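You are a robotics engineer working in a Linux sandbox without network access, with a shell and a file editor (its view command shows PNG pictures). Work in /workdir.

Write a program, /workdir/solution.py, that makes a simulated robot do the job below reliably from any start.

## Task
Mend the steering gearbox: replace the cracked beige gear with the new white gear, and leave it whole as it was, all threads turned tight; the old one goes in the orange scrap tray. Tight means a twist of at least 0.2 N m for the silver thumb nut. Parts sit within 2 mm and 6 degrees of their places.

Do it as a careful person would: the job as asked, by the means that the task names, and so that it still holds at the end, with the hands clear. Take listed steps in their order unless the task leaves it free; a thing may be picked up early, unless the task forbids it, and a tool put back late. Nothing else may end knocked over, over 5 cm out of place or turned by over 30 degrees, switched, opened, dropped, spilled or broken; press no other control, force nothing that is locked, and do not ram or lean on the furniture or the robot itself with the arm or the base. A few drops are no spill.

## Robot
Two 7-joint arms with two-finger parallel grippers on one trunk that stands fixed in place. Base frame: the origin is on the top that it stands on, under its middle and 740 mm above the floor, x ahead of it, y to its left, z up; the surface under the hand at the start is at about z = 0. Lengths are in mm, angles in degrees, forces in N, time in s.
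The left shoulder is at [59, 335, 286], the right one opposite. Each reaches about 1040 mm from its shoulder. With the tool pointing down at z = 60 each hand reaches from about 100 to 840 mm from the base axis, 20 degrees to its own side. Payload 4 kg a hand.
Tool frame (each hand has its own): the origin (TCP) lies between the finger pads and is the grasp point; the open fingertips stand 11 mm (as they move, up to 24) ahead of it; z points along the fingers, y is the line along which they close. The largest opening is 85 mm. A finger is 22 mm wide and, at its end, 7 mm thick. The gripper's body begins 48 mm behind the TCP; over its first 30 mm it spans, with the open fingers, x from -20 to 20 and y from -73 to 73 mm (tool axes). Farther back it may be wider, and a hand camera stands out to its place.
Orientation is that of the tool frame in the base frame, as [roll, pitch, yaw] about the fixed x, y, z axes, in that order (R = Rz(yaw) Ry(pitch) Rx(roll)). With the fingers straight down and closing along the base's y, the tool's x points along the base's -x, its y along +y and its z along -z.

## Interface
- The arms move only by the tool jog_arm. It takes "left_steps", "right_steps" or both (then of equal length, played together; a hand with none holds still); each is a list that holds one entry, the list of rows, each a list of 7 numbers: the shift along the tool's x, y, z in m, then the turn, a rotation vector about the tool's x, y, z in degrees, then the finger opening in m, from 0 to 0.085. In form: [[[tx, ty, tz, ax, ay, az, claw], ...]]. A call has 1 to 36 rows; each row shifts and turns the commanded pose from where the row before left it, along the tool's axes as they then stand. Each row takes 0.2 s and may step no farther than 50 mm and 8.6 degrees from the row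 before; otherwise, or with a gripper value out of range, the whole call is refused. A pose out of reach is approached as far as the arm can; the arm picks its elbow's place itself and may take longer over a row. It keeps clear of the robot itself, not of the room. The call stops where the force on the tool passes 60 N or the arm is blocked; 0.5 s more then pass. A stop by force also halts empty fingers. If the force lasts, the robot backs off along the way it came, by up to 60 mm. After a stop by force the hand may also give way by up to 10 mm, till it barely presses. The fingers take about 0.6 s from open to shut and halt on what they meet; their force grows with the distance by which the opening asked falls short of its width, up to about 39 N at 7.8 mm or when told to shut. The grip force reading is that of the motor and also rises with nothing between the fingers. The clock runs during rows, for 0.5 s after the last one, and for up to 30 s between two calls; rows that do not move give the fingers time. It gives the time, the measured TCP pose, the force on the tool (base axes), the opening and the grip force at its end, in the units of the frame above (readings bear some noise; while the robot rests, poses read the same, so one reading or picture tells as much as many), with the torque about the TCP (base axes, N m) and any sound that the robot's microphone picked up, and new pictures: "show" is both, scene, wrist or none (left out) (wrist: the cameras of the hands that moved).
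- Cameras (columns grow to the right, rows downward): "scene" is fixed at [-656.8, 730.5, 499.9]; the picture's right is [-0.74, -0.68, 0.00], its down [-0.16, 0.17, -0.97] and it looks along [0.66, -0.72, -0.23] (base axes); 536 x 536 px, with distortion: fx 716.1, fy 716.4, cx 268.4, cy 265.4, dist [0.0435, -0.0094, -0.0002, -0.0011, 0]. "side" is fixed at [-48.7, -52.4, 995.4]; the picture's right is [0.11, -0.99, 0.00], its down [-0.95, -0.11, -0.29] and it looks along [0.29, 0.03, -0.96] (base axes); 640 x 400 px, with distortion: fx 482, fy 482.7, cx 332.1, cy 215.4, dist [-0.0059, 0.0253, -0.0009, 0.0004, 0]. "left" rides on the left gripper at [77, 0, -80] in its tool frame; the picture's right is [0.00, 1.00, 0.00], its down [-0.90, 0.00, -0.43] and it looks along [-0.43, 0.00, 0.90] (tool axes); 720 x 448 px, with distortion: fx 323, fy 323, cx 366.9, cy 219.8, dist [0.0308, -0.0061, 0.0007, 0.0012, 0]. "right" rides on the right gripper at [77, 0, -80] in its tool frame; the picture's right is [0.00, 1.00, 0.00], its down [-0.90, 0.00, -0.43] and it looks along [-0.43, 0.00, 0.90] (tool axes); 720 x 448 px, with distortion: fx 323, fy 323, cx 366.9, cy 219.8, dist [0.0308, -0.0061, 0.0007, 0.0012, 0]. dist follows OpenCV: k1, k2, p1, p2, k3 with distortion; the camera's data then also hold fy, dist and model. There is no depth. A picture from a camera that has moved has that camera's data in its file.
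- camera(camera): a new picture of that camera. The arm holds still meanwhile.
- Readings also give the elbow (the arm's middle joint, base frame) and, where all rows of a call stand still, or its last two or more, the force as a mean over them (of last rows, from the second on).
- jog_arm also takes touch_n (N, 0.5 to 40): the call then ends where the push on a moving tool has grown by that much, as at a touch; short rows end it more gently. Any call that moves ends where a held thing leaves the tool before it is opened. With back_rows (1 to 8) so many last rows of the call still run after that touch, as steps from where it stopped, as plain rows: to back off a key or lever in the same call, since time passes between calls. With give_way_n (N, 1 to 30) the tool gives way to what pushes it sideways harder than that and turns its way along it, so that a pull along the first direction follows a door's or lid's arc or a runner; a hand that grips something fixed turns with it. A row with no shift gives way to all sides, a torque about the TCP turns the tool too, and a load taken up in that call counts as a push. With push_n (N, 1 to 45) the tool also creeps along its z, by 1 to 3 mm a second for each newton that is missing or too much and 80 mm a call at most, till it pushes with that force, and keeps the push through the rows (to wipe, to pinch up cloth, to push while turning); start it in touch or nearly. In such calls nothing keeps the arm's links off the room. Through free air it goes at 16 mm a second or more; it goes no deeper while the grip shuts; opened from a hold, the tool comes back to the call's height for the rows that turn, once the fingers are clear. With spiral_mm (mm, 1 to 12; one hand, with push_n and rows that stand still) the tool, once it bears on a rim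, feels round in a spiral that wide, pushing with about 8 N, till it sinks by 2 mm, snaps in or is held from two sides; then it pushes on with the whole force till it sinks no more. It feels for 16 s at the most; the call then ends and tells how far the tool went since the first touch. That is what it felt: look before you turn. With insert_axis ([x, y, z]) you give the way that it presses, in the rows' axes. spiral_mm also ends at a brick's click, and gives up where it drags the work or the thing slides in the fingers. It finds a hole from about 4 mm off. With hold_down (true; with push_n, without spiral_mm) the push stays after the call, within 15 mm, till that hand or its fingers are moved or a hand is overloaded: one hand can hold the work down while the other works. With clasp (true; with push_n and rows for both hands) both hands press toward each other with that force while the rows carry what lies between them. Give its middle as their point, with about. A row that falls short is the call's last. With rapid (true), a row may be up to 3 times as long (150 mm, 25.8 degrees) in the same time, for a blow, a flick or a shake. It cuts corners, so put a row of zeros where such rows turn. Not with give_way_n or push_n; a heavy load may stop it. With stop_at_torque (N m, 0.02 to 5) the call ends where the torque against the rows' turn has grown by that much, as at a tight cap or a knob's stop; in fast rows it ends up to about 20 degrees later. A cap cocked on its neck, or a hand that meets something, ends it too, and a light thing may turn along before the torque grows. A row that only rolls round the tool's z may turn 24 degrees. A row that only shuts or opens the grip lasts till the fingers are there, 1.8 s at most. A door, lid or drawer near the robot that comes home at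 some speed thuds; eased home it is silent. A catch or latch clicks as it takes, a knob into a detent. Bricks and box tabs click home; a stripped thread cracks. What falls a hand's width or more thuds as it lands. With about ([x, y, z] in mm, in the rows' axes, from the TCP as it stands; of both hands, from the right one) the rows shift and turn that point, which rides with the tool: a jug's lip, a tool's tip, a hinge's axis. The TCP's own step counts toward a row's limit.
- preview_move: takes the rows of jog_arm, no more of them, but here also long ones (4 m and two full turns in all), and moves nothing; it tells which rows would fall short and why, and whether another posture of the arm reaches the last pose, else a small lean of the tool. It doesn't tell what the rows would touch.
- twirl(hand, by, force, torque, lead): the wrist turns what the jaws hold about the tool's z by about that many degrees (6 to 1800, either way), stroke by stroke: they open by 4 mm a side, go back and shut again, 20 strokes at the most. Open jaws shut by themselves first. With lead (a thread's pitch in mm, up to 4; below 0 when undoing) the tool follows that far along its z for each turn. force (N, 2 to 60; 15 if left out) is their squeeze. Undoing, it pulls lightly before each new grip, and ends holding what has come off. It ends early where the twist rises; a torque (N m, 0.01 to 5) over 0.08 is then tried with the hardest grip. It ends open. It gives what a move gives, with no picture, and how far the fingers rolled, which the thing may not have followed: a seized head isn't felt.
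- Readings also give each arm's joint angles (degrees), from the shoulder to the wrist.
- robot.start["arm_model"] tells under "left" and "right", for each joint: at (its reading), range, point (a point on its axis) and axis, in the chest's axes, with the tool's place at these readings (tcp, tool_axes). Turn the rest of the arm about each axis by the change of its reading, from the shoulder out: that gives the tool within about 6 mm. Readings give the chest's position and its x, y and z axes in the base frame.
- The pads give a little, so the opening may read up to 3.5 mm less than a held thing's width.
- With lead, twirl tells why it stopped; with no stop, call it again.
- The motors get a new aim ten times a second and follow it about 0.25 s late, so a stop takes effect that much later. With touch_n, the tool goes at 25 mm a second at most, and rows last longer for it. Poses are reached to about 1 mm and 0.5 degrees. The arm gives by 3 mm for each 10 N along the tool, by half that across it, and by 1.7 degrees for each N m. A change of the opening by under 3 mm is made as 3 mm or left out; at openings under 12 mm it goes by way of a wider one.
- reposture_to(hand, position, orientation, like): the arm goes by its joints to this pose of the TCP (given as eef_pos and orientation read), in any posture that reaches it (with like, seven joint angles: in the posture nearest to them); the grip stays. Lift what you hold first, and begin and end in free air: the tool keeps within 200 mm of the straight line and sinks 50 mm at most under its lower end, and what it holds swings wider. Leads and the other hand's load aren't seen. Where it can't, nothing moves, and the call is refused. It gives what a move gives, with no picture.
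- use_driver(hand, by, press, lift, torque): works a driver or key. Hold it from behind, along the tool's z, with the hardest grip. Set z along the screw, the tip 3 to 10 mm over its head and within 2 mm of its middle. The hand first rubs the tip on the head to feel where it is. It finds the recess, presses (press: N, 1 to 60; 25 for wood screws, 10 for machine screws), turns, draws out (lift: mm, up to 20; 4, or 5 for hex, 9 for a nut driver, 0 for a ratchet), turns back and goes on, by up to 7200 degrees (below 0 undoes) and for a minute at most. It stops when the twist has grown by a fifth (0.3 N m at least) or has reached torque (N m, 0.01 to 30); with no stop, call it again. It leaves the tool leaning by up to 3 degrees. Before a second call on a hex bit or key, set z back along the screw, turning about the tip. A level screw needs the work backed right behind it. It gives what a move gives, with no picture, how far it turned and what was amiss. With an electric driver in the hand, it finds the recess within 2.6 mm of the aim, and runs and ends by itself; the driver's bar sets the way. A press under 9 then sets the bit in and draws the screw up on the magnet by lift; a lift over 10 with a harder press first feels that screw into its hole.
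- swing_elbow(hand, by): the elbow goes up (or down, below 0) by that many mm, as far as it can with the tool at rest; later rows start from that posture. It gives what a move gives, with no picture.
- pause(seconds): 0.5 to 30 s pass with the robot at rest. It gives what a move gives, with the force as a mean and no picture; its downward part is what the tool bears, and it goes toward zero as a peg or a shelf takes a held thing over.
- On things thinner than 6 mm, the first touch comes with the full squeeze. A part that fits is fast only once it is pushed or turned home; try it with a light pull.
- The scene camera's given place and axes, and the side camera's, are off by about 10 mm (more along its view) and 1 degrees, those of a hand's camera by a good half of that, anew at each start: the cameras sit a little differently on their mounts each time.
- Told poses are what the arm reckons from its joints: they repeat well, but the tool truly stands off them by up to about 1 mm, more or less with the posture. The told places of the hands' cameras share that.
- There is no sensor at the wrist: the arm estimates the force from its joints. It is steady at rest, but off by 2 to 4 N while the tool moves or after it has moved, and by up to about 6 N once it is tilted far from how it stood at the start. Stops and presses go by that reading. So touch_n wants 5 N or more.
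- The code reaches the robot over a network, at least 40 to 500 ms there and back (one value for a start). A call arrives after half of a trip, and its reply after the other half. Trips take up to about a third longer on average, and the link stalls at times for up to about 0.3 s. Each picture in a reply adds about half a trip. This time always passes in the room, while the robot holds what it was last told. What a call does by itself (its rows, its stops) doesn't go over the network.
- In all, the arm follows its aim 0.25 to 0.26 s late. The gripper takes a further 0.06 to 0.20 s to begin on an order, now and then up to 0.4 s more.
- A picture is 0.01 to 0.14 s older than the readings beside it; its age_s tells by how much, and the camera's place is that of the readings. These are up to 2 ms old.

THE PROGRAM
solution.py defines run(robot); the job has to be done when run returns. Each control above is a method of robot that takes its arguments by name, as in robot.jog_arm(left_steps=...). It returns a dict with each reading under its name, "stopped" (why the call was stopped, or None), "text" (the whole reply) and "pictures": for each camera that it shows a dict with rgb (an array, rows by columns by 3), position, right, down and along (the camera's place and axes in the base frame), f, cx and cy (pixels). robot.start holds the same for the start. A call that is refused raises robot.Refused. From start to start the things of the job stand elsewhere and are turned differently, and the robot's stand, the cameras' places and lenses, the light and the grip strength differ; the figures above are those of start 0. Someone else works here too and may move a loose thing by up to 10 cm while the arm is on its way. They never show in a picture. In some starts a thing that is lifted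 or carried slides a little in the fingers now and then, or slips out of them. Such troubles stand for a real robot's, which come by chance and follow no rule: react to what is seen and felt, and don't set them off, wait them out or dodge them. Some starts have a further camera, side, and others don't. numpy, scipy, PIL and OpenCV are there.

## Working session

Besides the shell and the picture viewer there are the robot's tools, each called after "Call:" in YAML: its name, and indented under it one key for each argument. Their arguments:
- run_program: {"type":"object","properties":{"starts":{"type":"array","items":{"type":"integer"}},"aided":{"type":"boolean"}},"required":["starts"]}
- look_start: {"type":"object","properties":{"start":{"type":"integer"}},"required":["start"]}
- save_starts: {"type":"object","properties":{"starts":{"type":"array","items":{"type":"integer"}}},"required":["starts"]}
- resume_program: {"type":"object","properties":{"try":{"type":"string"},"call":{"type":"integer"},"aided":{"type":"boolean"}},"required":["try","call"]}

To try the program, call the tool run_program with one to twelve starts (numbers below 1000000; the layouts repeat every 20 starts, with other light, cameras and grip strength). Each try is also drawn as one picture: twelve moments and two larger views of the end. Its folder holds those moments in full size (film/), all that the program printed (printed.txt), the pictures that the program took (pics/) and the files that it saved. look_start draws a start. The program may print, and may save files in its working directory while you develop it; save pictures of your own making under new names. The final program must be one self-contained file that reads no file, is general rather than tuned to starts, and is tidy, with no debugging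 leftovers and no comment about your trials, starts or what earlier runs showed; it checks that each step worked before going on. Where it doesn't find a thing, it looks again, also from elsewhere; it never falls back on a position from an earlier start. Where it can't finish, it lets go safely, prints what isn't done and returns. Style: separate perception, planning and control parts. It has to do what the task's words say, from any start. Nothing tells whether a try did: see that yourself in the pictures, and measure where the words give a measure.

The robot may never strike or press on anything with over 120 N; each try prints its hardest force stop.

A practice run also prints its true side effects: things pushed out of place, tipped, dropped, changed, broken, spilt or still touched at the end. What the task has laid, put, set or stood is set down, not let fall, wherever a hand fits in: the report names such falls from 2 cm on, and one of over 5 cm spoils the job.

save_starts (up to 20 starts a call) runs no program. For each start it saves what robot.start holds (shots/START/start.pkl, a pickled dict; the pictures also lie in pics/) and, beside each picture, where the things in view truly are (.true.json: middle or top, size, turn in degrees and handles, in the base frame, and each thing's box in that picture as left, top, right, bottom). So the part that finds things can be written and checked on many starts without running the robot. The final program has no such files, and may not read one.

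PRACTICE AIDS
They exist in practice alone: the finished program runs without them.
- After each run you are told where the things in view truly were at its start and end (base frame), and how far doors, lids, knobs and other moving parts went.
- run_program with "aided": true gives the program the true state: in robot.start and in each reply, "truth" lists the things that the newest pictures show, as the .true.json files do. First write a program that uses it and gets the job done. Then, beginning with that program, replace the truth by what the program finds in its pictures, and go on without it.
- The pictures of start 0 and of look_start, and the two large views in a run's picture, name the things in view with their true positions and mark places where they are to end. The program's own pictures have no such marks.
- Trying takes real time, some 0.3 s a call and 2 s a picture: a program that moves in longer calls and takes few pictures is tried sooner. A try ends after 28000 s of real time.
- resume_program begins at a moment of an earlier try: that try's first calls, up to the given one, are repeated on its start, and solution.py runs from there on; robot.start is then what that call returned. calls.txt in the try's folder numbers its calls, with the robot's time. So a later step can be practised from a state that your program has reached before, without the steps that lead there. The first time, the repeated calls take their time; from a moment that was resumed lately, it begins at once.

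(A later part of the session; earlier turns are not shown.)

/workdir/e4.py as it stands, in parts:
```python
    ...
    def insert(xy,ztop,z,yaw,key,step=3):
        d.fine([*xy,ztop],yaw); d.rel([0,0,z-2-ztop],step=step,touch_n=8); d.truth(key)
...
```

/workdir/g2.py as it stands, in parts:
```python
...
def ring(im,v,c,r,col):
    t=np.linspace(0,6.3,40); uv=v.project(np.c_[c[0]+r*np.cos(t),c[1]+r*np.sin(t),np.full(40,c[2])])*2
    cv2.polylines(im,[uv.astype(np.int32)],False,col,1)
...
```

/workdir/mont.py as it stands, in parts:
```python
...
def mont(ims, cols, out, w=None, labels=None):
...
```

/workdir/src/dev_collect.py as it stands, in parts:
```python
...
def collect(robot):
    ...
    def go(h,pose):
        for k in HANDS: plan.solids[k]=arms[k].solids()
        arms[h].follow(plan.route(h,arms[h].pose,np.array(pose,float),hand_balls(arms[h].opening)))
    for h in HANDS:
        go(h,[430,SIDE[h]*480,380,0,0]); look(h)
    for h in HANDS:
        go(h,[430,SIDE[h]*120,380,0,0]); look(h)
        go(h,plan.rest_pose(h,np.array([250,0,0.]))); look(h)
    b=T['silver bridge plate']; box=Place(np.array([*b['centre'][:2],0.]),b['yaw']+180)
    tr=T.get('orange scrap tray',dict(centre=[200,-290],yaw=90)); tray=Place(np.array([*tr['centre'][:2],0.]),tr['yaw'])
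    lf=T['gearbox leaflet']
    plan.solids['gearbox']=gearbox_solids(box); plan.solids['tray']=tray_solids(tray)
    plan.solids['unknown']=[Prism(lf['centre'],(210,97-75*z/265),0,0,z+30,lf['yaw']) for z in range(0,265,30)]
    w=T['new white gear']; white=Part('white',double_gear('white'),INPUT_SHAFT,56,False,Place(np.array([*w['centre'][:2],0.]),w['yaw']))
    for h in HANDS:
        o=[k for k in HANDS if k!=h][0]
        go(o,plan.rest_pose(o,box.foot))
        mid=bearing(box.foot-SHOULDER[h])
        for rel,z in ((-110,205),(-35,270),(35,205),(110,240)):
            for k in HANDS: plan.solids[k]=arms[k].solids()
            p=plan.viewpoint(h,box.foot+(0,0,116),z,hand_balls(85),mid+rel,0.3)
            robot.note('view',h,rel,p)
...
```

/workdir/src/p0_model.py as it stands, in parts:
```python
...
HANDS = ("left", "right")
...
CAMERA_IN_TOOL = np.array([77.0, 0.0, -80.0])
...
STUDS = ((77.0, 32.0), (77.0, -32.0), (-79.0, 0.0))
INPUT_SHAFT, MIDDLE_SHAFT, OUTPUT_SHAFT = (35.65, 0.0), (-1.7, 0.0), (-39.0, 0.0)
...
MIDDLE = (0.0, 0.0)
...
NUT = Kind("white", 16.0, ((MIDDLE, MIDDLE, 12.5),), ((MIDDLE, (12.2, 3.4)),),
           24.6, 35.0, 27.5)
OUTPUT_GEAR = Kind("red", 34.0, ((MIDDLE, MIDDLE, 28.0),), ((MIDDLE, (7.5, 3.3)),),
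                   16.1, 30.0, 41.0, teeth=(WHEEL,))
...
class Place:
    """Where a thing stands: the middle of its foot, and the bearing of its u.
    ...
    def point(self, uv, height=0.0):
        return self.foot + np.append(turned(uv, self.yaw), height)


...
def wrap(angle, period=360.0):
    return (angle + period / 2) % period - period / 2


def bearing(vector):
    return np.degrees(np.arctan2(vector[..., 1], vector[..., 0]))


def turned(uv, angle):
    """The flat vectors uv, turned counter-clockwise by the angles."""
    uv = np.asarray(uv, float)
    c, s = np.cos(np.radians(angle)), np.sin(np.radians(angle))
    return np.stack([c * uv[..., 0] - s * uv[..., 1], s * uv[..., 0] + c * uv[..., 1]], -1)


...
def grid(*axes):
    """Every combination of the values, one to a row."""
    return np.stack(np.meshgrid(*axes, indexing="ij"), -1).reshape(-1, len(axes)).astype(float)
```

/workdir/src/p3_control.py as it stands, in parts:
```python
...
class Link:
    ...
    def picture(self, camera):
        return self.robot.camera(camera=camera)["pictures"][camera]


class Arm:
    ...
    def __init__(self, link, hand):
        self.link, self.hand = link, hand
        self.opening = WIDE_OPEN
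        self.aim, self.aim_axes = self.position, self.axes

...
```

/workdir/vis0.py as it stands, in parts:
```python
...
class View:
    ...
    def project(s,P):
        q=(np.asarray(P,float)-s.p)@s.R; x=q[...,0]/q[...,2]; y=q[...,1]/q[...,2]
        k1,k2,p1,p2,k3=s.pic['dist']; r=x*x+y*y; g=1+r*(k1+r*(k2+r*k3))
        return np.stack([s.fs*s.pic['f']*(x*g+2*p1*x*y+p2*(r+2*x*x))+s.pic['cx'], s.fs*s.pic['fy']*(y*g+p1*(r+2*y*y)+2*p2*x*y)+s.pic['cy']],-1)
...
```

```bash
cd /workdir; cat > fk.py <<'E'
import pickle,numpy as np
from scipy.spatial.transform import Rotation as Rot
def fk(m,q):
    P=[np.array(p,float) for p in m['point']]+[np.array(m['tcp'],float)]; A=[np.array(a,float) for a in m['axis']]; T=np.array(m['tool_axes'])
    for i in range(7):
        R=Rot.from_rotvec(A[i]*np.radians(q[i]-m['at'][i]))
        for j in range(i+1,8): P[j]=P[i]+R.apply(P[j]-P[i])
        for j in range(i+1,7): A[j]=R.apply(A[j])
        T=R.apply(T)
    return np.array(P)+[0,0,285.8],T
def std(h,p,head):
    s=1 if h=='left' else -1; w=np.array(p)+[0,0,310]-[60,330*s,286]; d=np.linalg.norm(w); az=np.degrees(np.arctan2(w[1],w[0]))
    j2=90-np.degrees(np.arcsin(w[2]/d)+np.arccos((421**2+d*d-314**2)/(2*421*d))); j4=180-np.degrees(np.arccos((421**2+314**2-d*d)/(2*421*314)))
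    return np.array([-s*az,j2,0,j4,0,180-j2-j4,-s*(head-az)])
if __name__=='__main__':
  for n in range(20):
    d=pickle.load(open(f'shots/{n}/start.pkl','rb')); o=[]
    for h,s in (('left',1),('right',-1)):
        m=d['arm_model'][h]; q0=np.array(m['at']); q1=std(h,[430,480*s,380],0)
        path=np.array([fk(m,q0+t*(q1-q0))[0] for t in np.linspace(0,1,21)]); t=path[:,7]
        o.append(f"{h} end{t[-1].round()} maxx{t[:,0].max():.0f} minz{t[:,2].min():.0f}/{t[0,2]:.0f} y{t[:,1].min():.0f}..{t[:,1].max():.0f} ez{path[:,3,2].min():.0f}")
    print(n,*o)
E
python3 fk.py
```

```text
0 left end[431. 479. 380.] maxx464 minz306/306 y160..479 ez680 right end[ 431. -479.  380.] maxx448 minz365/378 y-479..-203 ez689
1 left end[431. 479. 380.] maxx432 minz341/341 y479..629 ez676 right end[ 431. -479.  380.] maxx484 minz297/297 y-479..5 ez677
2 left end[431. 479. 380.] maxx431 minz364/364 y479..508 ez698 right end[ 431. -479.  380.] maxx501 minz320/320 y-479..73 ez659
3 left end[431. 479. 380.] maxx431 minz378/382 y479..493 ez698 right end[ 431. -479.  380.] maxx485 minz356/356 y-479..16 ez678
4 left end[431. 479. 380.] maxx573 minz316/316 y-17..479 ez593 right end[ 431. -479.  380.] maxx431 minz374/381 y-550..-479 ez688
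5 left end[431. 479. 380.] maxx431 minz327/327 y455..479 ez698 right end[ 431. -479.  380.] maxx481 minz358/358 y-479..1 ez681
6 left end[431. 479. 380.] maxx443 minz325/327 y451..479 ez679 right end[ 431. -479.  380.] maxx467 minz341/341 y-479..-49 ez692
7 left end[431. 479. 380.] maxx472 minz295/295 y144..479 ez685 right end[ 431. -479.  380.] maxx431 minz380/384 y-479..-272 ez667
8 left end[431. 479. 380.] maxx452 minz337/337 y479..519 ez684 right end[ 431. -479.  380.] maxx489 minz272/272 y-479..19 ez671
9 left end[431. 479. 380.] maxx513 minz380/393 y16..479 ez657 right end[ 431. -479.  380.] maxx431 minz350/350 y-479..-283 ez648
10 left end[431. 479. 380.] maxx431 minz338/338 y423..479 ez698 right end[ 431. -479.  380.] maxx486 minz345/345 y-479..18 ez676
11 left end[431. 479. 380.] maxx431 minz304/327 y349..479 ez644 right end[ 431. -479.  380.] maxx471 minz356/356 y-479..-36 ez690
12 left end[431. 479. 380.] maxx461 minz380/392 y70..479 ez696 right end[ 431. -479.  380.] maxx464 minz305/316 y-479..-284 ez644
13 left end[431. 479. 380.] maxx431 minz376/376 y479..488 ez698 right end[ 431. -479.  380.] maxx493 minz272/272 y-479..34 ez667
14 left end[431. 479. 380.] maxx470 minz298/298 y148..479 ez683 right end[ 431. -479.  380.] maxx447 minz366/376 y-479..-204 ez691
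15 left end[431. 479. 380.] maxx468 minz335/335 y150..479 ez689 right end[ 431. -479.  380.] maxx455 minz338/338 y-479..-184 ez689
16 left end[431. 479. 380.] maxx455 minz343/343 y95..479 ez698 right end[ 431. -479.  380.] maxx431 minz346/346 y-479..-282 ez647
17 left end[431. 479. 380.] maxx491 minz336/336 y82..479 ez674 right end[ 431. -479.  380.] maxx478 minz309/321 y-479..-259 ez638
18 left end[431. 479. 380.] maxx522 minz380/395 y-17..479 ez641 right end[ 431. -479.  380.] maxx431 minz366/366 y-499..-479 ez698
19 left end[431. 479. 380.] maxx547 minz338/338 y81..479 ez635 right end[ 431. -479.  380.] maxx469 minz334/348 y-479..-415 ez661
```

```bash
cd /workdir; cat > rec.py <<'E'
import pickle,cv2,numpy as np
def load(run):
    f=open(f'/workdir/runs/{run}/log.pkl','rb'); out=[]
    while True:
        try: name,kw,rep=pickle.load(f)
        except (EOFError,pickle.UnpicklingError): return out
        for p in (rep.get('pictures') or {}).values(): p['rgb']=cv2.imdecode(p['rgb'],1)
        out.append((name,kw,rep))
def shots(run):
    """(call number, camera, picture, state, truth)"""
    out=[]; st=None
    for n,(name,kw,rep) in enumerate(load(run)):
        if 'left_eef_pos' in rep: st=rep
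        for c,p in (rep.get('pictures') or {}).items(): out.append((n,c,p,st,rep.get('truth')))
    return out
if __name__=='__main__':
    import sys; from mont import mont
    S=[s for s in shots(sys.argv[1]) if s[0]>0]
    if len(sys.argv)>4: S=[s for s in S if s[0] in map(int,sys.argv[4:])]
    mont([s[2]['rgb'][...,::-1].copy() for s in S],int(sys.argv[2]),'/workdir/v/a.png',int(sys.argv[3]),[f'{s[0]} {s[1]}' for s in S])
E
python3 rec.py 007_start3 4 480
```

```text
(no output)
```

View /workdir/v/a.png

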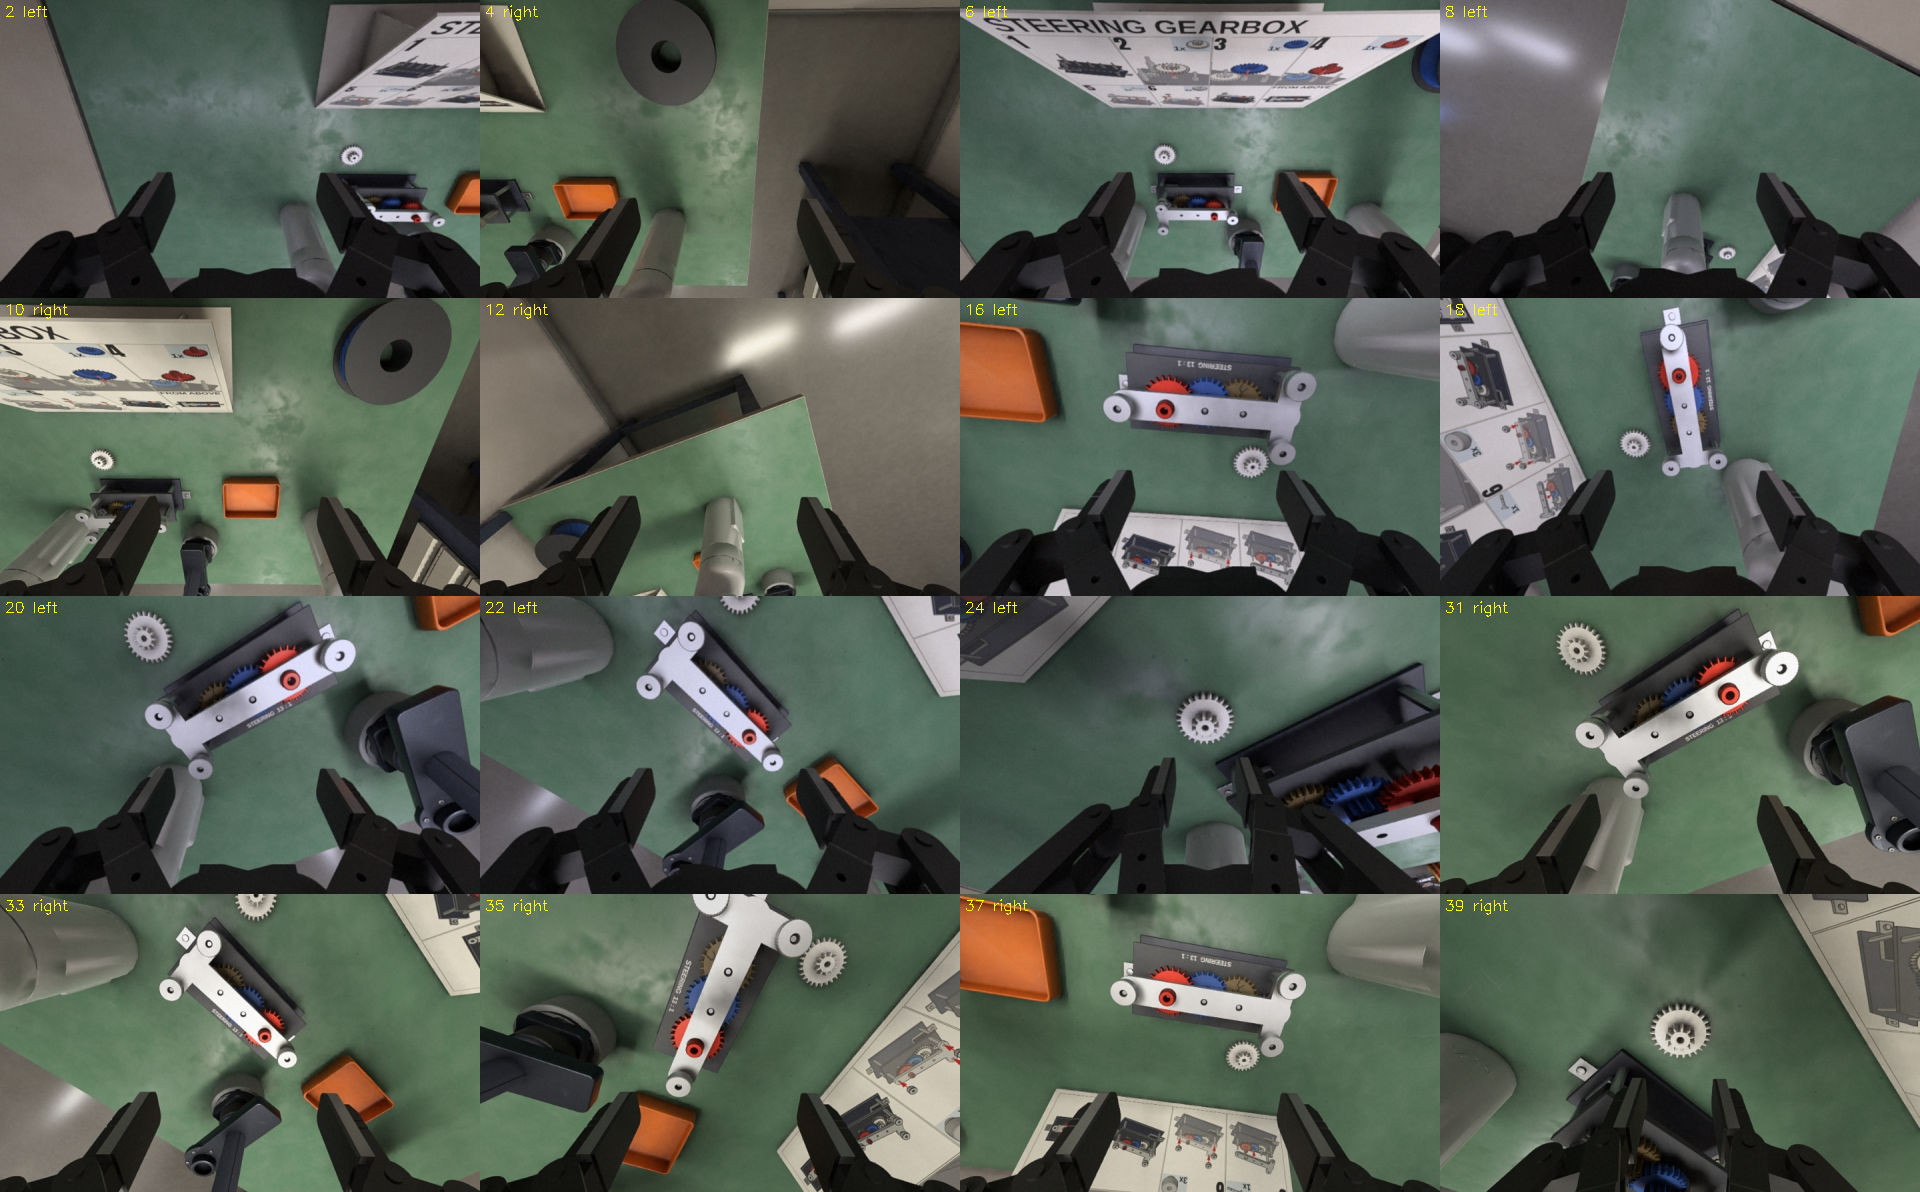

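```bash
cd /workdir; cat > /tmp/t/col.py <<'E'
import sys; sys.path.insert(0,'/workdir')
import pickle,json,glob,numpy as np,cv2
from vis0 import View
from rec import shots
def L(c): return np.log(np.asarray(c,float)+6)
def rep(tag,v,T):
    l=L(cv2.GaussianBlur(v.rgb,(0,0),1)); g=l[...,1]-(l[...,0]+l[...,2])/2; w=l[...,0]-l[...,2]
    m=(g>0.12)&(l[...,1]>l[...,0]+0.05)&(l[...,1]>3.5); cast=np.median(w[m]); lev=np.median((l[...,0]+l[...,2])[m])/2
    o=f"{tag} mat g{np.median(g[m]):.2f} w{cast:.2f} lev{lev:.2f}"
    for name,off,z in (('new white gear',(0,17),8),('new white gear',(0,-17),8),('cracked beige gear',(20,0),64),('cracked beige gear',(-20,0),64),('blue middle gear',(-20,0),74),('red output gear',(-20,0),84),('orange scrap tray',(0,0),4),('silver bridge plate',(0,55),100)):
        if name in T:
            c=T[name]['centre']; u=v.project([c[0]+off[0],c[1]+off[1],z]).round().astype(int)
            if 0<=u[0]<g.shape[1] and 0<=u[1]<g.shape[0]: o+=f" |{name.split()[-2][:4]} g{g[u[1],u[0]]:.2f} w{w[u[1],u[0]]-cast:.2f} l{(l[u[1],u[0],0]+l[u[1],u[0],2])/2-lev:.2f}"
    print(o)
for r in (3,9,11,18):
    S=shots(f'007_start{r}'); T={t['name']:t for s in S for t in s[4] or []}
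    for s in S:
        if s[0] in (16,18,31,33,37): rep(f'{r}/{s[0]}',View(s[2]),T)
E
python3 /tmp/t/col.py; python3 rec.py 007_start18 4 480
```

```text
3/16 mat g0.18 w-0.12 lev4.50 |whit g0.10 w0.01 l-0.09 |whit g-0.04 w0.10 l0.70 |beig g-0.05 w0.04 l0.06 |beig g-0.01 w0.47 l-0.28 |midd g-0.16 w-0.76 l-0.00 |outp g-0.50 w1.42 l0.15 |scra g-0.05 w1.16 l0.29 |brid g-0.05 w0.05 l0.61
3/18 mat g0.18 w-0.12 lev4.61 |whit g0.14 w-0.00 l-0.24 |whit g-0.03 w0.12 l0.29 |beig g0.01 w0.39 l-0.52 |beig g0.04 w0.54 l-0.12 |midd g-0.14 w-0.72 l0.08 |outp g-0.50 w1.34 l0.13 |brid g-0.06 w0.03 l0.72
3/31 mat g0.22 w0.00 lev4.50 |whit g0.02 w0.09 l0.75 |whit g0.02 w0.09 l0.72 |beig g0.08 w0.46 l-0.44 |beig g-0.00 w0.04 l0.77 |midd g0.00 w0.04 l0.90 |outp g-0.04 w0.11 l0.88 |brid g0.00 w0.02 l0.87
3/33 mat g0.23 w0.01 lev4.57 |whit g0.02 w0.09 l0.67 |beig g0.06 w0.35 l-0.68 |beig g0.00 w0.01 l0.90 |midd g0.00 w-0.01 l0.96 |outp g-0.00 w0.00 l0.95 |scra g-0.01 w1.21 l0.13 |brid g0.00 w0.01 l0.90
3/37 mat g0.24 w0.01 lev4.47 |whit g0.01 w0.07 l0.78 |whit g0.02 w0.10 l0.76 |beig g-0.00 w0.02 l0.89 |beig g0.07 w0.43 l-0.13 |midd g-0.08 w-0.72 l0.12 |outp g-0.42 w1.23 l0.08 |scra g0.05 w1.30 l0.28 |brid g-0.00 w0.02 l0.93
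9/16 mat g0.24 w0.07 lev4.52 |beig g0.01 w0.04 l0.62 |beig g0.05 w0.37 l-0.17 |midd g-0.09 w-0.77 l0.03 |outp g-0.44 w1.44 l0.07 |scra g0.01 w1.29 l0.11 |brid g0.01 w0.04 l0.59
9/18 mat g0.24 w0.06 lev4.60 |whit g0.03 w0.08 l0.65 |whit g0.02 w0.06 l0.80 |beig g0.02 w0.15 l0.19 |beig g0.09 w0.48 l-0.12 |midd g-0.08 w-0.76 l0.08 |outp g-0.43 w1.40 l0.12 |brid g0.01 w0.03 l0.75
11/16 mat g0.21 w-0.12 lev4.55 |beig g-0.02 w0.04 l0.93 |beig g0.03 w0.36 l0.12 |midd g-0.13 w-0.76 l0.18 |outp g-0.48 w1.43 l0.21 |scra g-0.03 w1.18 l0.42 |brid g-0.02 w0.04 l0.94
11/18 mat g0.21 w-0.13 lev4.59 |whit g-0.00 w0.11 l0.93 |whit g-0.01 w0.10 l0.87 |beig g-0.00 w0.12 l0.24 |beig g0.05 w0.44 l0.04 |midd g-0.12 w-0.74 l0.07 |outp g-0.50 w1.36 l0.17 |brid g-0.02 w0.05 l0.53
18/16 mat g0.26 w0.02 lev4.61 |whit g0.04 w0.08 l0.80 |whit g0.05 w0.08 l0.74 |beig g0.03 w0.04 l0.65 |beig g0.11 w0.47 l-0.05 |midd g-0.06 w-0.74 l0.14 |outp g-0.41 w1.44 l0.14 |brid g0.03 w0.04 l0.65
18/18 mat g0.26 w0.02 lev4.56 |whit g0.05 w0.08 l0.64 |whit g0.05 w0.08 l0.76 |beig g0.03 w0.04 l0.66 |beig g0.11 w0.48 l-0.22 |midd g-0.05 w-0.56 l-0.02 |outp g-0.20 w0.64 l0.15 |brid g0.04 w0.03 l0.75
18/31 mat g0.26 w0.02 lev4.57 |whit g0.10 w0.05 l0.47 |whit g0.05 w0.11 l0.39 |beig g0.03 w0.04 l0.72 |beig g0.08 w0.42 l-0.02 |midd g-0.05 w-0.78 l0.15 |outp g-0.39 w1.33 l0.23 |brid g0.03 w0.03 l0.86
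18/33 mat g0.25 w0.03 lev4.57 |whit g0.11 w0.02 l0.44 |whit g0.04 w0.09 l0.39 |beig g0.08 w0.31 l-0.04 |beig g0.02 w-0.00 l0.92 |midd g0.03 w0.00 l0.88 |outp g-0.02 w0.10 l0.89 |brid g0.02 w-0.02 l0.92
18/37 mat g0.26 w0.04 lev4.60 |beig g0.09 w0.38 l-0.43 |beig g0.09 w0.35 l-0.17 |midd g-0.07 w-0.62 l0.13 |outp g-0.38 w1.27 l0.25 |scra g0.05 w1.20 l0.23 |brid g0.02 w-0.01 l0.88
```

View /workdir/v/a.png

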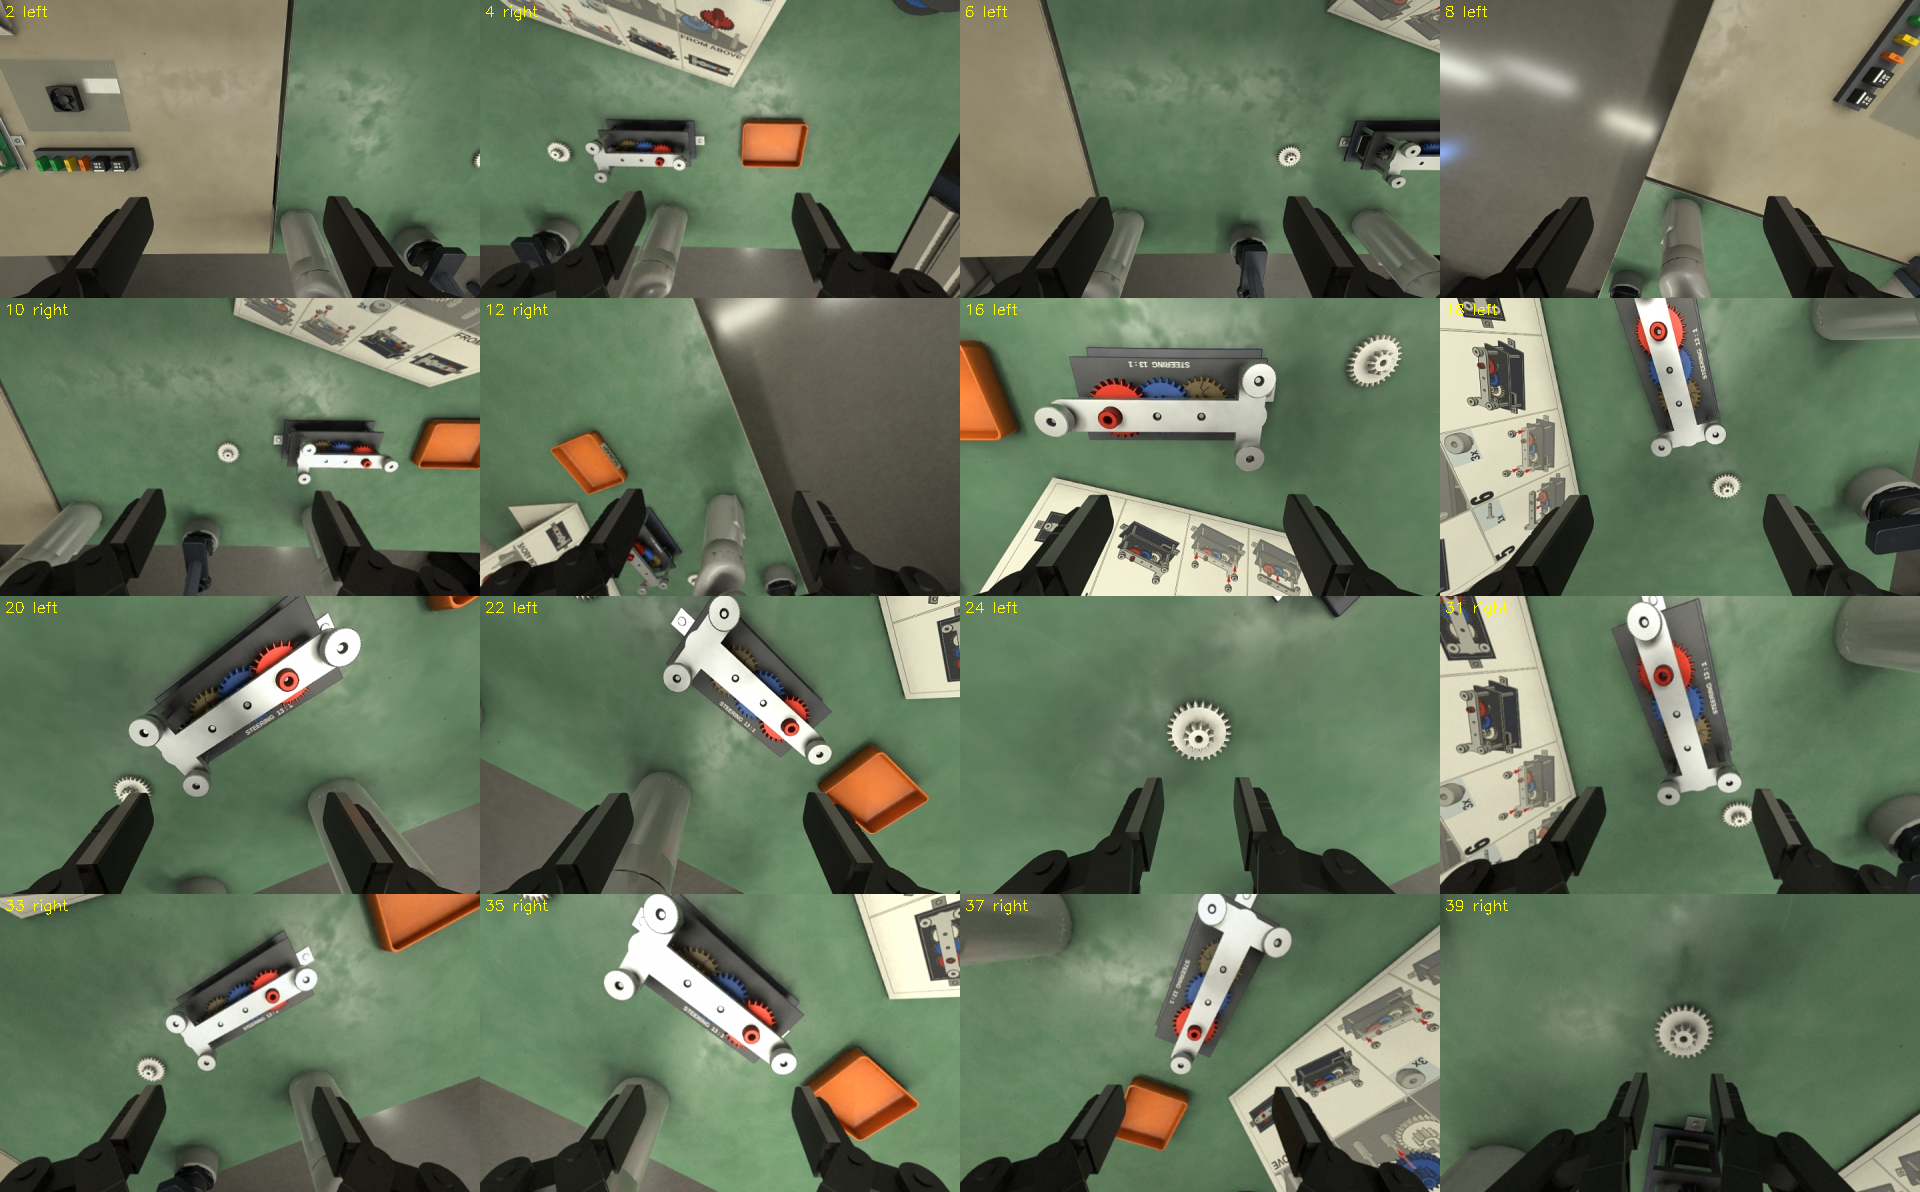

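```bash
cd /workdir/src && cat > p1_perception.py <<'E'
# ======================================================================================
# Perception
# ======================================================================================

MAP_CELL, MAP_TOP = 10.0, 280.0
MAP_X, MAP_Y = np.arange(-250, 751, MAP_CELL), np.arange(-800, 801, MAP_CELL)

# Greenness and warmth (log ratios of the channels), each less that of the mat.
COLOURS = {"mat": (0.0, 0.0), "white": (-0.21, 0.06), "beige": (-0.15, 0.47),
           "blue": (-0.32, -0.72), "red": (-0.62, 1.32), "orange": (-0.21, 1.2)}
NUT_TOP, HUB_TOP = 116.0, 110.0
LANDMARKS = (*((stud, NUT_TOP, NUT.marks[0][1]) for stud in STUDS),
             (OUTPUT_SHAFT, HUB_TOP, OUTPUT_GEAR.marks[0][1]))


def colour_labels(rgb):
    """For each pixel the number of its nearest colour in COLOURS, or -1 where it is dark."""
    red, green, blue = np.moveaxis(np.log(cv2.GaussianBlur(rgb, (0, 0), 0.8) + 6), -1, 0)
    traits = np.stack([green - (red + blue) / 2, red - blue, (red + blue) / 2], -1)
    mat = (traits[..., 0] > 0.12) & (green > red + 0.05) & (green > 3.5)
    traits -= np.median(traits[mat], axis=0) if mat.mean() > 0.02 else (0.22, 0.0, 4.55)
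    misfit = [(2.5 * (traits[..., 0] - g)) ** 2 + (traits[..., 1] - w) ** 2
              for g, w in COLOURS.values()]
    labels = np.argmin(misfit, axis=0)
    floor = np.where(labels == list(COLOURS).index("white"), -0.4, -1.1)
    return np.where(traits[..., 2] > floor, labels, -1)


class Mount:
    """How a camera sits off its given place: a shift and a turn in its own axes."""

    def __init__(self):
        self.error = np.zeros(6)


class View:
    """A picture, and the camera that took it."""

    def __init__(self, picture, mount, offset=0.0):
        self.picture, self.mount = picture, mount
        self.rgb = picture["rgb"].astype(np.float32)
        self.labels = colour_labels(self.rgb)
        self.given_place = np.array(picture["position"], float) - offset
        self.given_axes = Rotation.from_matrix(
            np.transpose([picture["right"], picture["down"], picture["along"]])).as_matrix()

    def camera(self, error=None):
        error = self.mount.error if error is None else error
        return (self.given_place + self.given_axes @ error[:3],
                self.given_axes @ Rotation.from_rotvec(error[3:], degrees=True).as_matrix())

    def project(self, points, error=None):
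        place, axes = self.camera(error)
        q = (points - place) @ axes
        x, y = (np.clip(q[..., i] / np.maximum(q[..., 2], 1e-3), -1.6, 1.6) for i in (0, 1))
        k1, k2, p1, p2, k3 = self.picture["dist"]
        r = x * x + y * y
        grow = 1 + r * (k1 + r * (k2 + r * k3))
        x, y = (x * grow + 2 * p1 * x * y + p2 * (r + 2 * x * x),
                y * grow + 2 * p2 * x * y + p1 * (r + 2 * y * y))
        return np.stack([self.picture["f"] * x + self.picture["cx"],
                         self.picture["fy"] * y + self.picture["cy"]], -1)

    def point_at(self, pixel, z):
        """Roughly where the ray through a pixel meets the height z."""
        place, axes = self.camera()
        flat = np.subtract(pixel, (self.picture["cx"], self.picture["cy"])) / self.picture["f"]
        ray = axes @ np.append(flat / (1 + self.picture["dist"][0] * flat @ flat), 1)
        return place + ray * (z - place[2]) / min(ray[2], -0.05)

    def shows(self, point, border=8):
        pixel = self.project(point)
        return np.all((pixel > border) & (pixel < np.subtract(self.rgb.shape[1::-1], border)), -1)

    def pixel_size(self, point):
        place, axes = self.camera()
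        return max((point - place) @ axes[:, 2], 30.0) / self.picture["f"]

    def slope_to(self, point):
        """How far from straight down the camera looks at a point."""
        sight = self.camera()[0] - point
        return np.degrees(np.arctan2(np.hypot(*sight[:2]), sight[2]))

    def mask(self, colour):
        return (self.labels == list(COLOURS).index(colour)).astype(np.float32)

    def sample(self, image, points):
        """The image's values at a table of points; zero outside the picture."""
        return cv2.remap(image, self.project(points).astype(np.float32), None, cv2.INTER_CUBIC)

    def level(self, image, middle, cells, cell):
        """The image laid on the level plane through a point, that many cells to each side."""
        return self.sample(image, middle + level_offsets(cells, cell))


def level_offsets(cells, cell):
    steps = np.arange(-cells, cells + 1) * cell
    return grid(steps, steps, [0]).reshape(len(steps), len(steps), 3)


def correlate(image, kernel):
    return cv2.matchTemplate(image.astype(np.float32), kernel.astype(np.float32), cv2.TM_CCORR)


def peak(scores, middle, cell):
    """The point with the best score, finer than a cell, and that score."""
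    index = np.unravel_index(scores.argmax(), scores.shape)
    fine = np.array(index, float)
    for axis, line in enumerate((scores[:, index[1]], scores[index[0]])):
        if 0 < index[axis] < len(line) - 1:
            a, b, c = line[index[axis] - 1:index[axis] + 2]
            fine[axis] += (a - c) / (2 * (a + c - 2 * b) - 1e-9)
    return middle + np.append((fine - len(scores) // 2) * cell, 0), scores[index]


def circle_scores(view, middle, radii, cells, cell):
    """For the points of a level square: how well edges follow circles round each, up to 1."""
    pixel = view.pixel_size(middle)
    rim = int((max(radii) + 1.5) / cell) + 1
    image = view.level(view.rgb, middle, cells + rim, cell)
    image = cv2.GaussianBlur(image, (0, 0), max(0.5, 0.5 * pixel / cell))
    dx, dy = (cv2.Sobel(image, cv2.CV_32F, *order) * pixel / cell / 8 for order in ((0, 1), (1, 0)))
    edges = ((dx + 1j * dy) ** 2).sum(-1)
    strength = np.sqrt(np.abs(edges)) + 1e-3
    edges /= strength * (strength + 12)
    offsets = level_offsets(rim, cell)
    distance, angle = np.linalg.norm(offsets, axis=-1), np.radians(2 * bearing(offsets))
    rings = [np.exp(-((distance - radius) / max(0.3, 0.7 * cell)) ** 2) for radius in radii]
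    kernel = np.mean([ring / ring.sum() for ring in rings], axis=0)
    return correlate(edges.real, kernel * np.cos(angle)) + correlate(edges.imag, kernel * np.sin(angle))


def find_circle(view, near, radii, reach):
    """The middle of level, concentric circles near a point, and how clear they are."""
    cell = max(0.2, 0.35 * view.pixel_size(near))
    return peak(circle_scores(view, near, radii, int(reach / cell), cell), near, cell)


def match_gearbox(view):
    """Finds the three nuts round a red hub, as (score, place); the place's height takes up
    what the camera is off along its view."""
    cell, reach, span = 1.5, 18, 84
    count, _, stats, middles = cv2.connectedComponentsWithStats(view.mask("red").astype(np.uint8))
    blobs = 1 + np.argsort(-stats[1:, cv2.CC_STAT_AREA])[:5]
    yaws = np.arange(0, 360, 1.5)
    spots = [*STUDS, MIDDLE, INPUT_SHAFT, OUTPUT_SHAFT]
    shifts = span + np.rint(turned(np.subtract(spots, OUTPUT_SHAFT), yaws[:, None]) / cell).astype(int)
    best = (0.0, None)
    for blob in blobs[stats[blobs, cv2.CC_STAT_AREA] >= 25]:
        for off in np.arange(-28, 29, 7):
            hub = view.point_at(middles[blob], NUT_TOP + off)
            if view.slope_to(hub) > 55:
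                continue
            nuts = ndimage.maximum_filter(circle_scores(view, hub, (12.2,), span + reach, cell), 2)
            white, red = (0.25 * cv2.blur(view.level(view.mask(c), hub, span + reach, cell), (9, 9))
                          for c in ("white", "red"))
            size = 2 * reach + 1
            scores = sum(np.lib.stride_tricks.sliding_window_view(layer, (size, size))[tuple(shifts[:, i].T)]
                         for i, layer in enumerate((nuts, nuts, nuts, white, white, 2 * red))) / 4
            yaw = scores.max(axis=(1, 2)).argmax()
            found, score = peak(scores[yaw], hub, cell)
            if score > best[0]:
                foot = Place(found, yaws[yaw]).point(np.negative(OUTPUT_SHAFT), -NUT_TOP)
                best = (score, Place(foot, yaws[yaw]))
    return best


def calibrate(views, rough):
    """Fits a hand camera's mount and the gearbox's place to pictures of the whole gearbox.
    Gives that place, or None where the pictures do not settle it."""
    mount = views[0].mount

    def landmark(values, number):
        uv, height, _ = LANDMARKS[number]
        return Place(np.append(values[6:8], 0), values[8]).point(uv, height)

    def misfit(values, sightings):
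        errors = [view.project(landmark(values, n), values[:6]) - pixel for view, n, pixel in sightings]
        return np.concatenate([*errors, 0.3 * values[:6] / (8, 8, 15, 1, 1, 1)])

    sightings = []
    for view in views:
        score, place = match_gearbox(view)
        if (score > 0.35 and np.hypot(*(place.foot - rough.foot)[:2]) < 50
                and abs(wrap(place.yaw - rough.yaw)) < 15):
            sightings += [(view, n, view.project(place.point(stud, NUT_TOP))) for n, stud in enumerate(STUDS)]
    values = np.array([*mount.error, *rough.foot[:2], rough.yaw])
    for tolerance, reach in ((2.0, 5.0), (0.5, 2.0), (0.4, None)):
        if len({view for view, _, _ in sightings}) < 3:
            return None
        fit = optimize.least_squares(misfit, values, args=(sightings,), loss="soft_l1", f_scale=tolerance)
        values = fit.x
        mount.error = values[:6]
        if reach:
            circles = [(view, n, *find_circle(view, landmark(values, n), radii, reach))
                       for view in views for n, (_, _, radii) in enumerate(LANDMARKS)
                       if view.shows(landmark(values, n), 25)]
            sightings = [(view, n, view.project(point)) for view, n, point, score in circles if score > 0.35]
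    if (np.hypot(*fit.fun[:-6].reshape(-1, 2).T) < 1.5).sum() < 9:
        return None
    return Place(np.append(values[6:8], 0), values[8])


def heights_over_mat(views):
    """A map of how high things may stand: up to where some line of sight reaches the mat."""
    cells = grid(MAP_X, MAP_Y, [0])
    heights = np.zeros(len(cells))
    standing = np.arange(len(cells))
    mats = [cv2.erode(view.mask("mat"), np.ones((3, 3))) for view in views]
    for z in np.arange(0, MAP_TOP, MAP_CELL):
        for view, mat in zip(views, mats):
            if len(standing):
                standing = standing[view.sample(mat, cells[standing][None] + (0, 0, z))[0] < 0.5]
        heights[standing] = z + MAP_CELL
    return heights.reshape(len(MAP_X), len(MAP_Y))


E
cd /workdir; cat src/p0_model.py src/p1_perception.py src/p2_planning.py src/p3_control.py > core.py; cat > /tmp/t/cal.py <<'E'
import sys,time; sys.path.insert(0,'/workdir')
from core import *
import core
from rec import shots
def views(run):
    S=shots(run); T={t['name']:t for s in S for t in s[4] or []}; M={h:Mount() for h in HANDS}; V={h:[] for h in HANDS}
    for h in HANDS:
        H=[s for s in S if s[1]==h]
        off=np.median([s[2]['position']-(s[3][h+'_eef_pos']+Rotation.from_euler('xyz',s[3][h+'_orientation'],degrees=True).apply(CAMERA_IN_TOOL)) for s in H],0)
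        for s in H: v=View(s[2],M[h],off); v.n=s[0]; v.state=s[3]; V[h].append(v)
    return V,T
if __name__=='__main__':
  for r in sys.argv[1:]:
    V,T=views(r); b=T['silver bridge plate']['centre']; print('==',r,b)
    best=(0,None)
    for h in HANDS:
        for v in V[h]:
            t=time.time(); s,p=match_gearbox(v); print(h,v.n,round(s,2),p and (p.foot.round(),p.yaw),round(time.time()-t,2))
            if v.n<13 and s>best[0]: best=s,p
    for h in HANDS:
        C=[v for v in V[h] if v.n>13][:4]
        if C:
            g=calibrate(C,best[1]); print(h,g,C[0].mount.error.round(2))
            for v in C: print('    ',[(np.round((p-g.point(uv,z))[:2],1).tolist(),round(float(s),2)) for uv,z,rr in LANDMARKS for p,s in [find_circle(v,g.point(uv,z),rr,2)]])
E
python3 /tmp/t/cal.py 007_start3 007_start18 2>&1 | sed 's/np.float64//g; s/array//g'
```

```text
== 007_start3 [150.0, 135.0, 96.0]
left 0 0.0 None 0.0
left 2 0.45 (([170., 143., -14.]), (79.5)) 0.23
left 6 0.65 (([150., 138., -21.]), (90.0)) 0.45
left 8 0.0 None 0.0
left 16 0.58 (([147., 136., -14.]), (90.0)) 0.48
left 18 0.66 (([150., 133., -14.]), (90.0)) 0.47
left 20 0.64 (([153., 134., -14.]), (90.0)) 0.39
left 22 0.71 (([153., 138., -14.]), (90.0)) 0.36
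left 24 0.0 None 0.0
right 0 0.46 (([554., -83., -14.]), (309.0)) 0.22
right 4 0.0 None 0.0
right 10 0.34 (([472.,   9.,  28.]), (79.5)) 0.22
right 12 0.0 None 0.0
right 31 0.67 (([148., 141.,   0.]), (90.0)) 0.36
right 33 0.74 (([144., 135.,   0.]), (90.0)) 0.48
right 35 0.55 (([149., 131.,   0.]), (90.0)) 0.46
right 37 0.67 (([155., 135.,   0.]), (90.0)) 0.5
right 39 0.0 None 0.0
left Place(foot=([149.8002977 , 134.79360783,   0.        ]), yaw=(90.1505347368661)) [ -1.35   8.48 -12.95  -0.11   0.37  -0.41]
     [([0.1, -0.2], 0.72), ([0.1, -0.2], 0.73), ([0.1, 0.0], 0.8), ([-0.1, 0.0], 0.75)]
     [([-0.3, 0.1], 0.82), ([0.1, 0.1], 0.75), ([-0.2, -0.0], 0.79), ([-0.0, 0.2], 0.78)]
     [([-0.0, -0.1], 0.77), ([-0.2, 0.2], 0.68), ([0.1, -0.1], 0.69), ([-0.0, -0.1], 0.79)]
     [([0.1, 0.2], 0.82), ([0.1, 0.1], 0.81), ([0.0, 0.1], 0.7), ([-0.0, -0.0], 0.82)]
right Place(foot=([149.16128522, 134.87203468,   0.        ]), yaw=(90.91417651463544)) [ 1.7  -2.76 -0.82  0.51  0.44 -1.21]
     [([0.1, 0.1], 0.79), ([0.2, 0.0], 0.67), ([0.1, -0.3], 0.7), ([-0.1, 0.1], 0.83)]
     [([-0.0, 0.0], 0.83), ([-0.2, 0.1], 0.82), ([0.0, 0.1], 0.7), ([-0.2, -0.0], 0.85)]
     [([0.2, -0.0], 0.32), ([0.0, -0.1], 0.75), ([0.1, 0.4], 0.83), ([0.1, -0.1], 0.82)]
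     [([-0.1, -0.1], 0.8), ([0.2, 0.2], 0.78), ([0.0, 0.1], 0.79), ([-0.2, 0.0], 0.77)]
== 007_start18 [300.0, -315.0, 96.0]
left 0 0.31 (([ 514., -372.,   -7.]), (316.5)) 0.12
left 2 0.0 None 0.0
left 6 0.0 None 0.0
left 8 0.0 None 0.0
left 16 0.58 (([ 298., -317.,    7.]), (90.0)) 0.5
left 18 0.55 (([ 303., -317.,    7.]), (90.0)) 0.62
left 20 0.65 (([ 305., -312.,    7.]), (90.0)) 0.46
left 22 0.68 (([ 300., -308.,    7.]), (90.0)) 0.52
left 24 0.0 None 0.0
right 0 0.69 (([ 303., -320.,    0.]), (88.5)) 0.6
right 4 0.71 (([ 296., -312.,  -14.]), (88.5)) 0.36
right 10 0.73 (([ 296., -312.,   -7.]), (88.5)) 0.35
right 12 0.36 (([ 243., -362.,   14.]), (67.5)) 0.12
right 31 0.63 (([ 304., -311.,   -7.]), (90.0)) 0.65
right 33 0.73 (([ 298., -311.,   -7.]), (90.0)) 0.42
right 35 0.68 (([ 294., -315.,   -7.]), (90.0)) 0.6
right 37 0.69 (([ 299., -319.,   -7.]), (90.0)) 0.48
right 39 0.0 None 0.0
left Place(foot=([ 299.91019541, -314.84859567,    0.        ]), yaw=(90.49158598880169)) [ 3.35 -1.7   8.08 -0.24  0.22 -0.3 ]
     [([0.1, -0.1], 0.74), ([-0.2, -0.1], 0.74), ([-0.1, 0.1], 0.79), ([0.1, -0.1], 0.77)]
     [([0.0, -0.2], 0.77), ([0.1, 0.1], 0.77), ([1.5, 2.0], 0.05), ([-0.2, -0.1], 0.81)]
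     [([-0.2, 0.3], 0.75), ([-0.0, 0.3], 0.7), ([0.1, 0.1], 0.65), ([-0.2, -0.2], 0.75)]
     [([0.3, 0.2], 0.79), ([-0.1, -0.1], 0.83), ([0.1, 0.1], 0.81), ([0.1, -0.1], 0.85)]
right Place(foot=([ 299.06544618, -315.72072974,    0.        ]), yaw=(90.1252677534745)) [ 4.22 -3.61 -9.3  -0.7  -0.32 -0.82]
     [([0.1, -0.2], 0.78), ([0.3, 0.0], 0.79), ([-0.1, -0.0], 0.78), ([0.1, -0.0], 0.72)]
     [([-0.2, 0.3], 0.83), ([-0.0, -0.2], 0.67), ([0.3, 0.3], 0.71), ([-0.3, 0.1], 0.85)]
     [([-0.1, 0.0], 0.82), ([-0.0, -0.2], 0.79), ([0.0, -0.1], 0.74), ([-0.2, -0.1], 0.85)]
     [([0.3, 0.3], 0.76), ([-0.1, 0.4], 0.82), ([0.0, 0.3], 0.83), ([0.0, 0.2], 0.82)]
```

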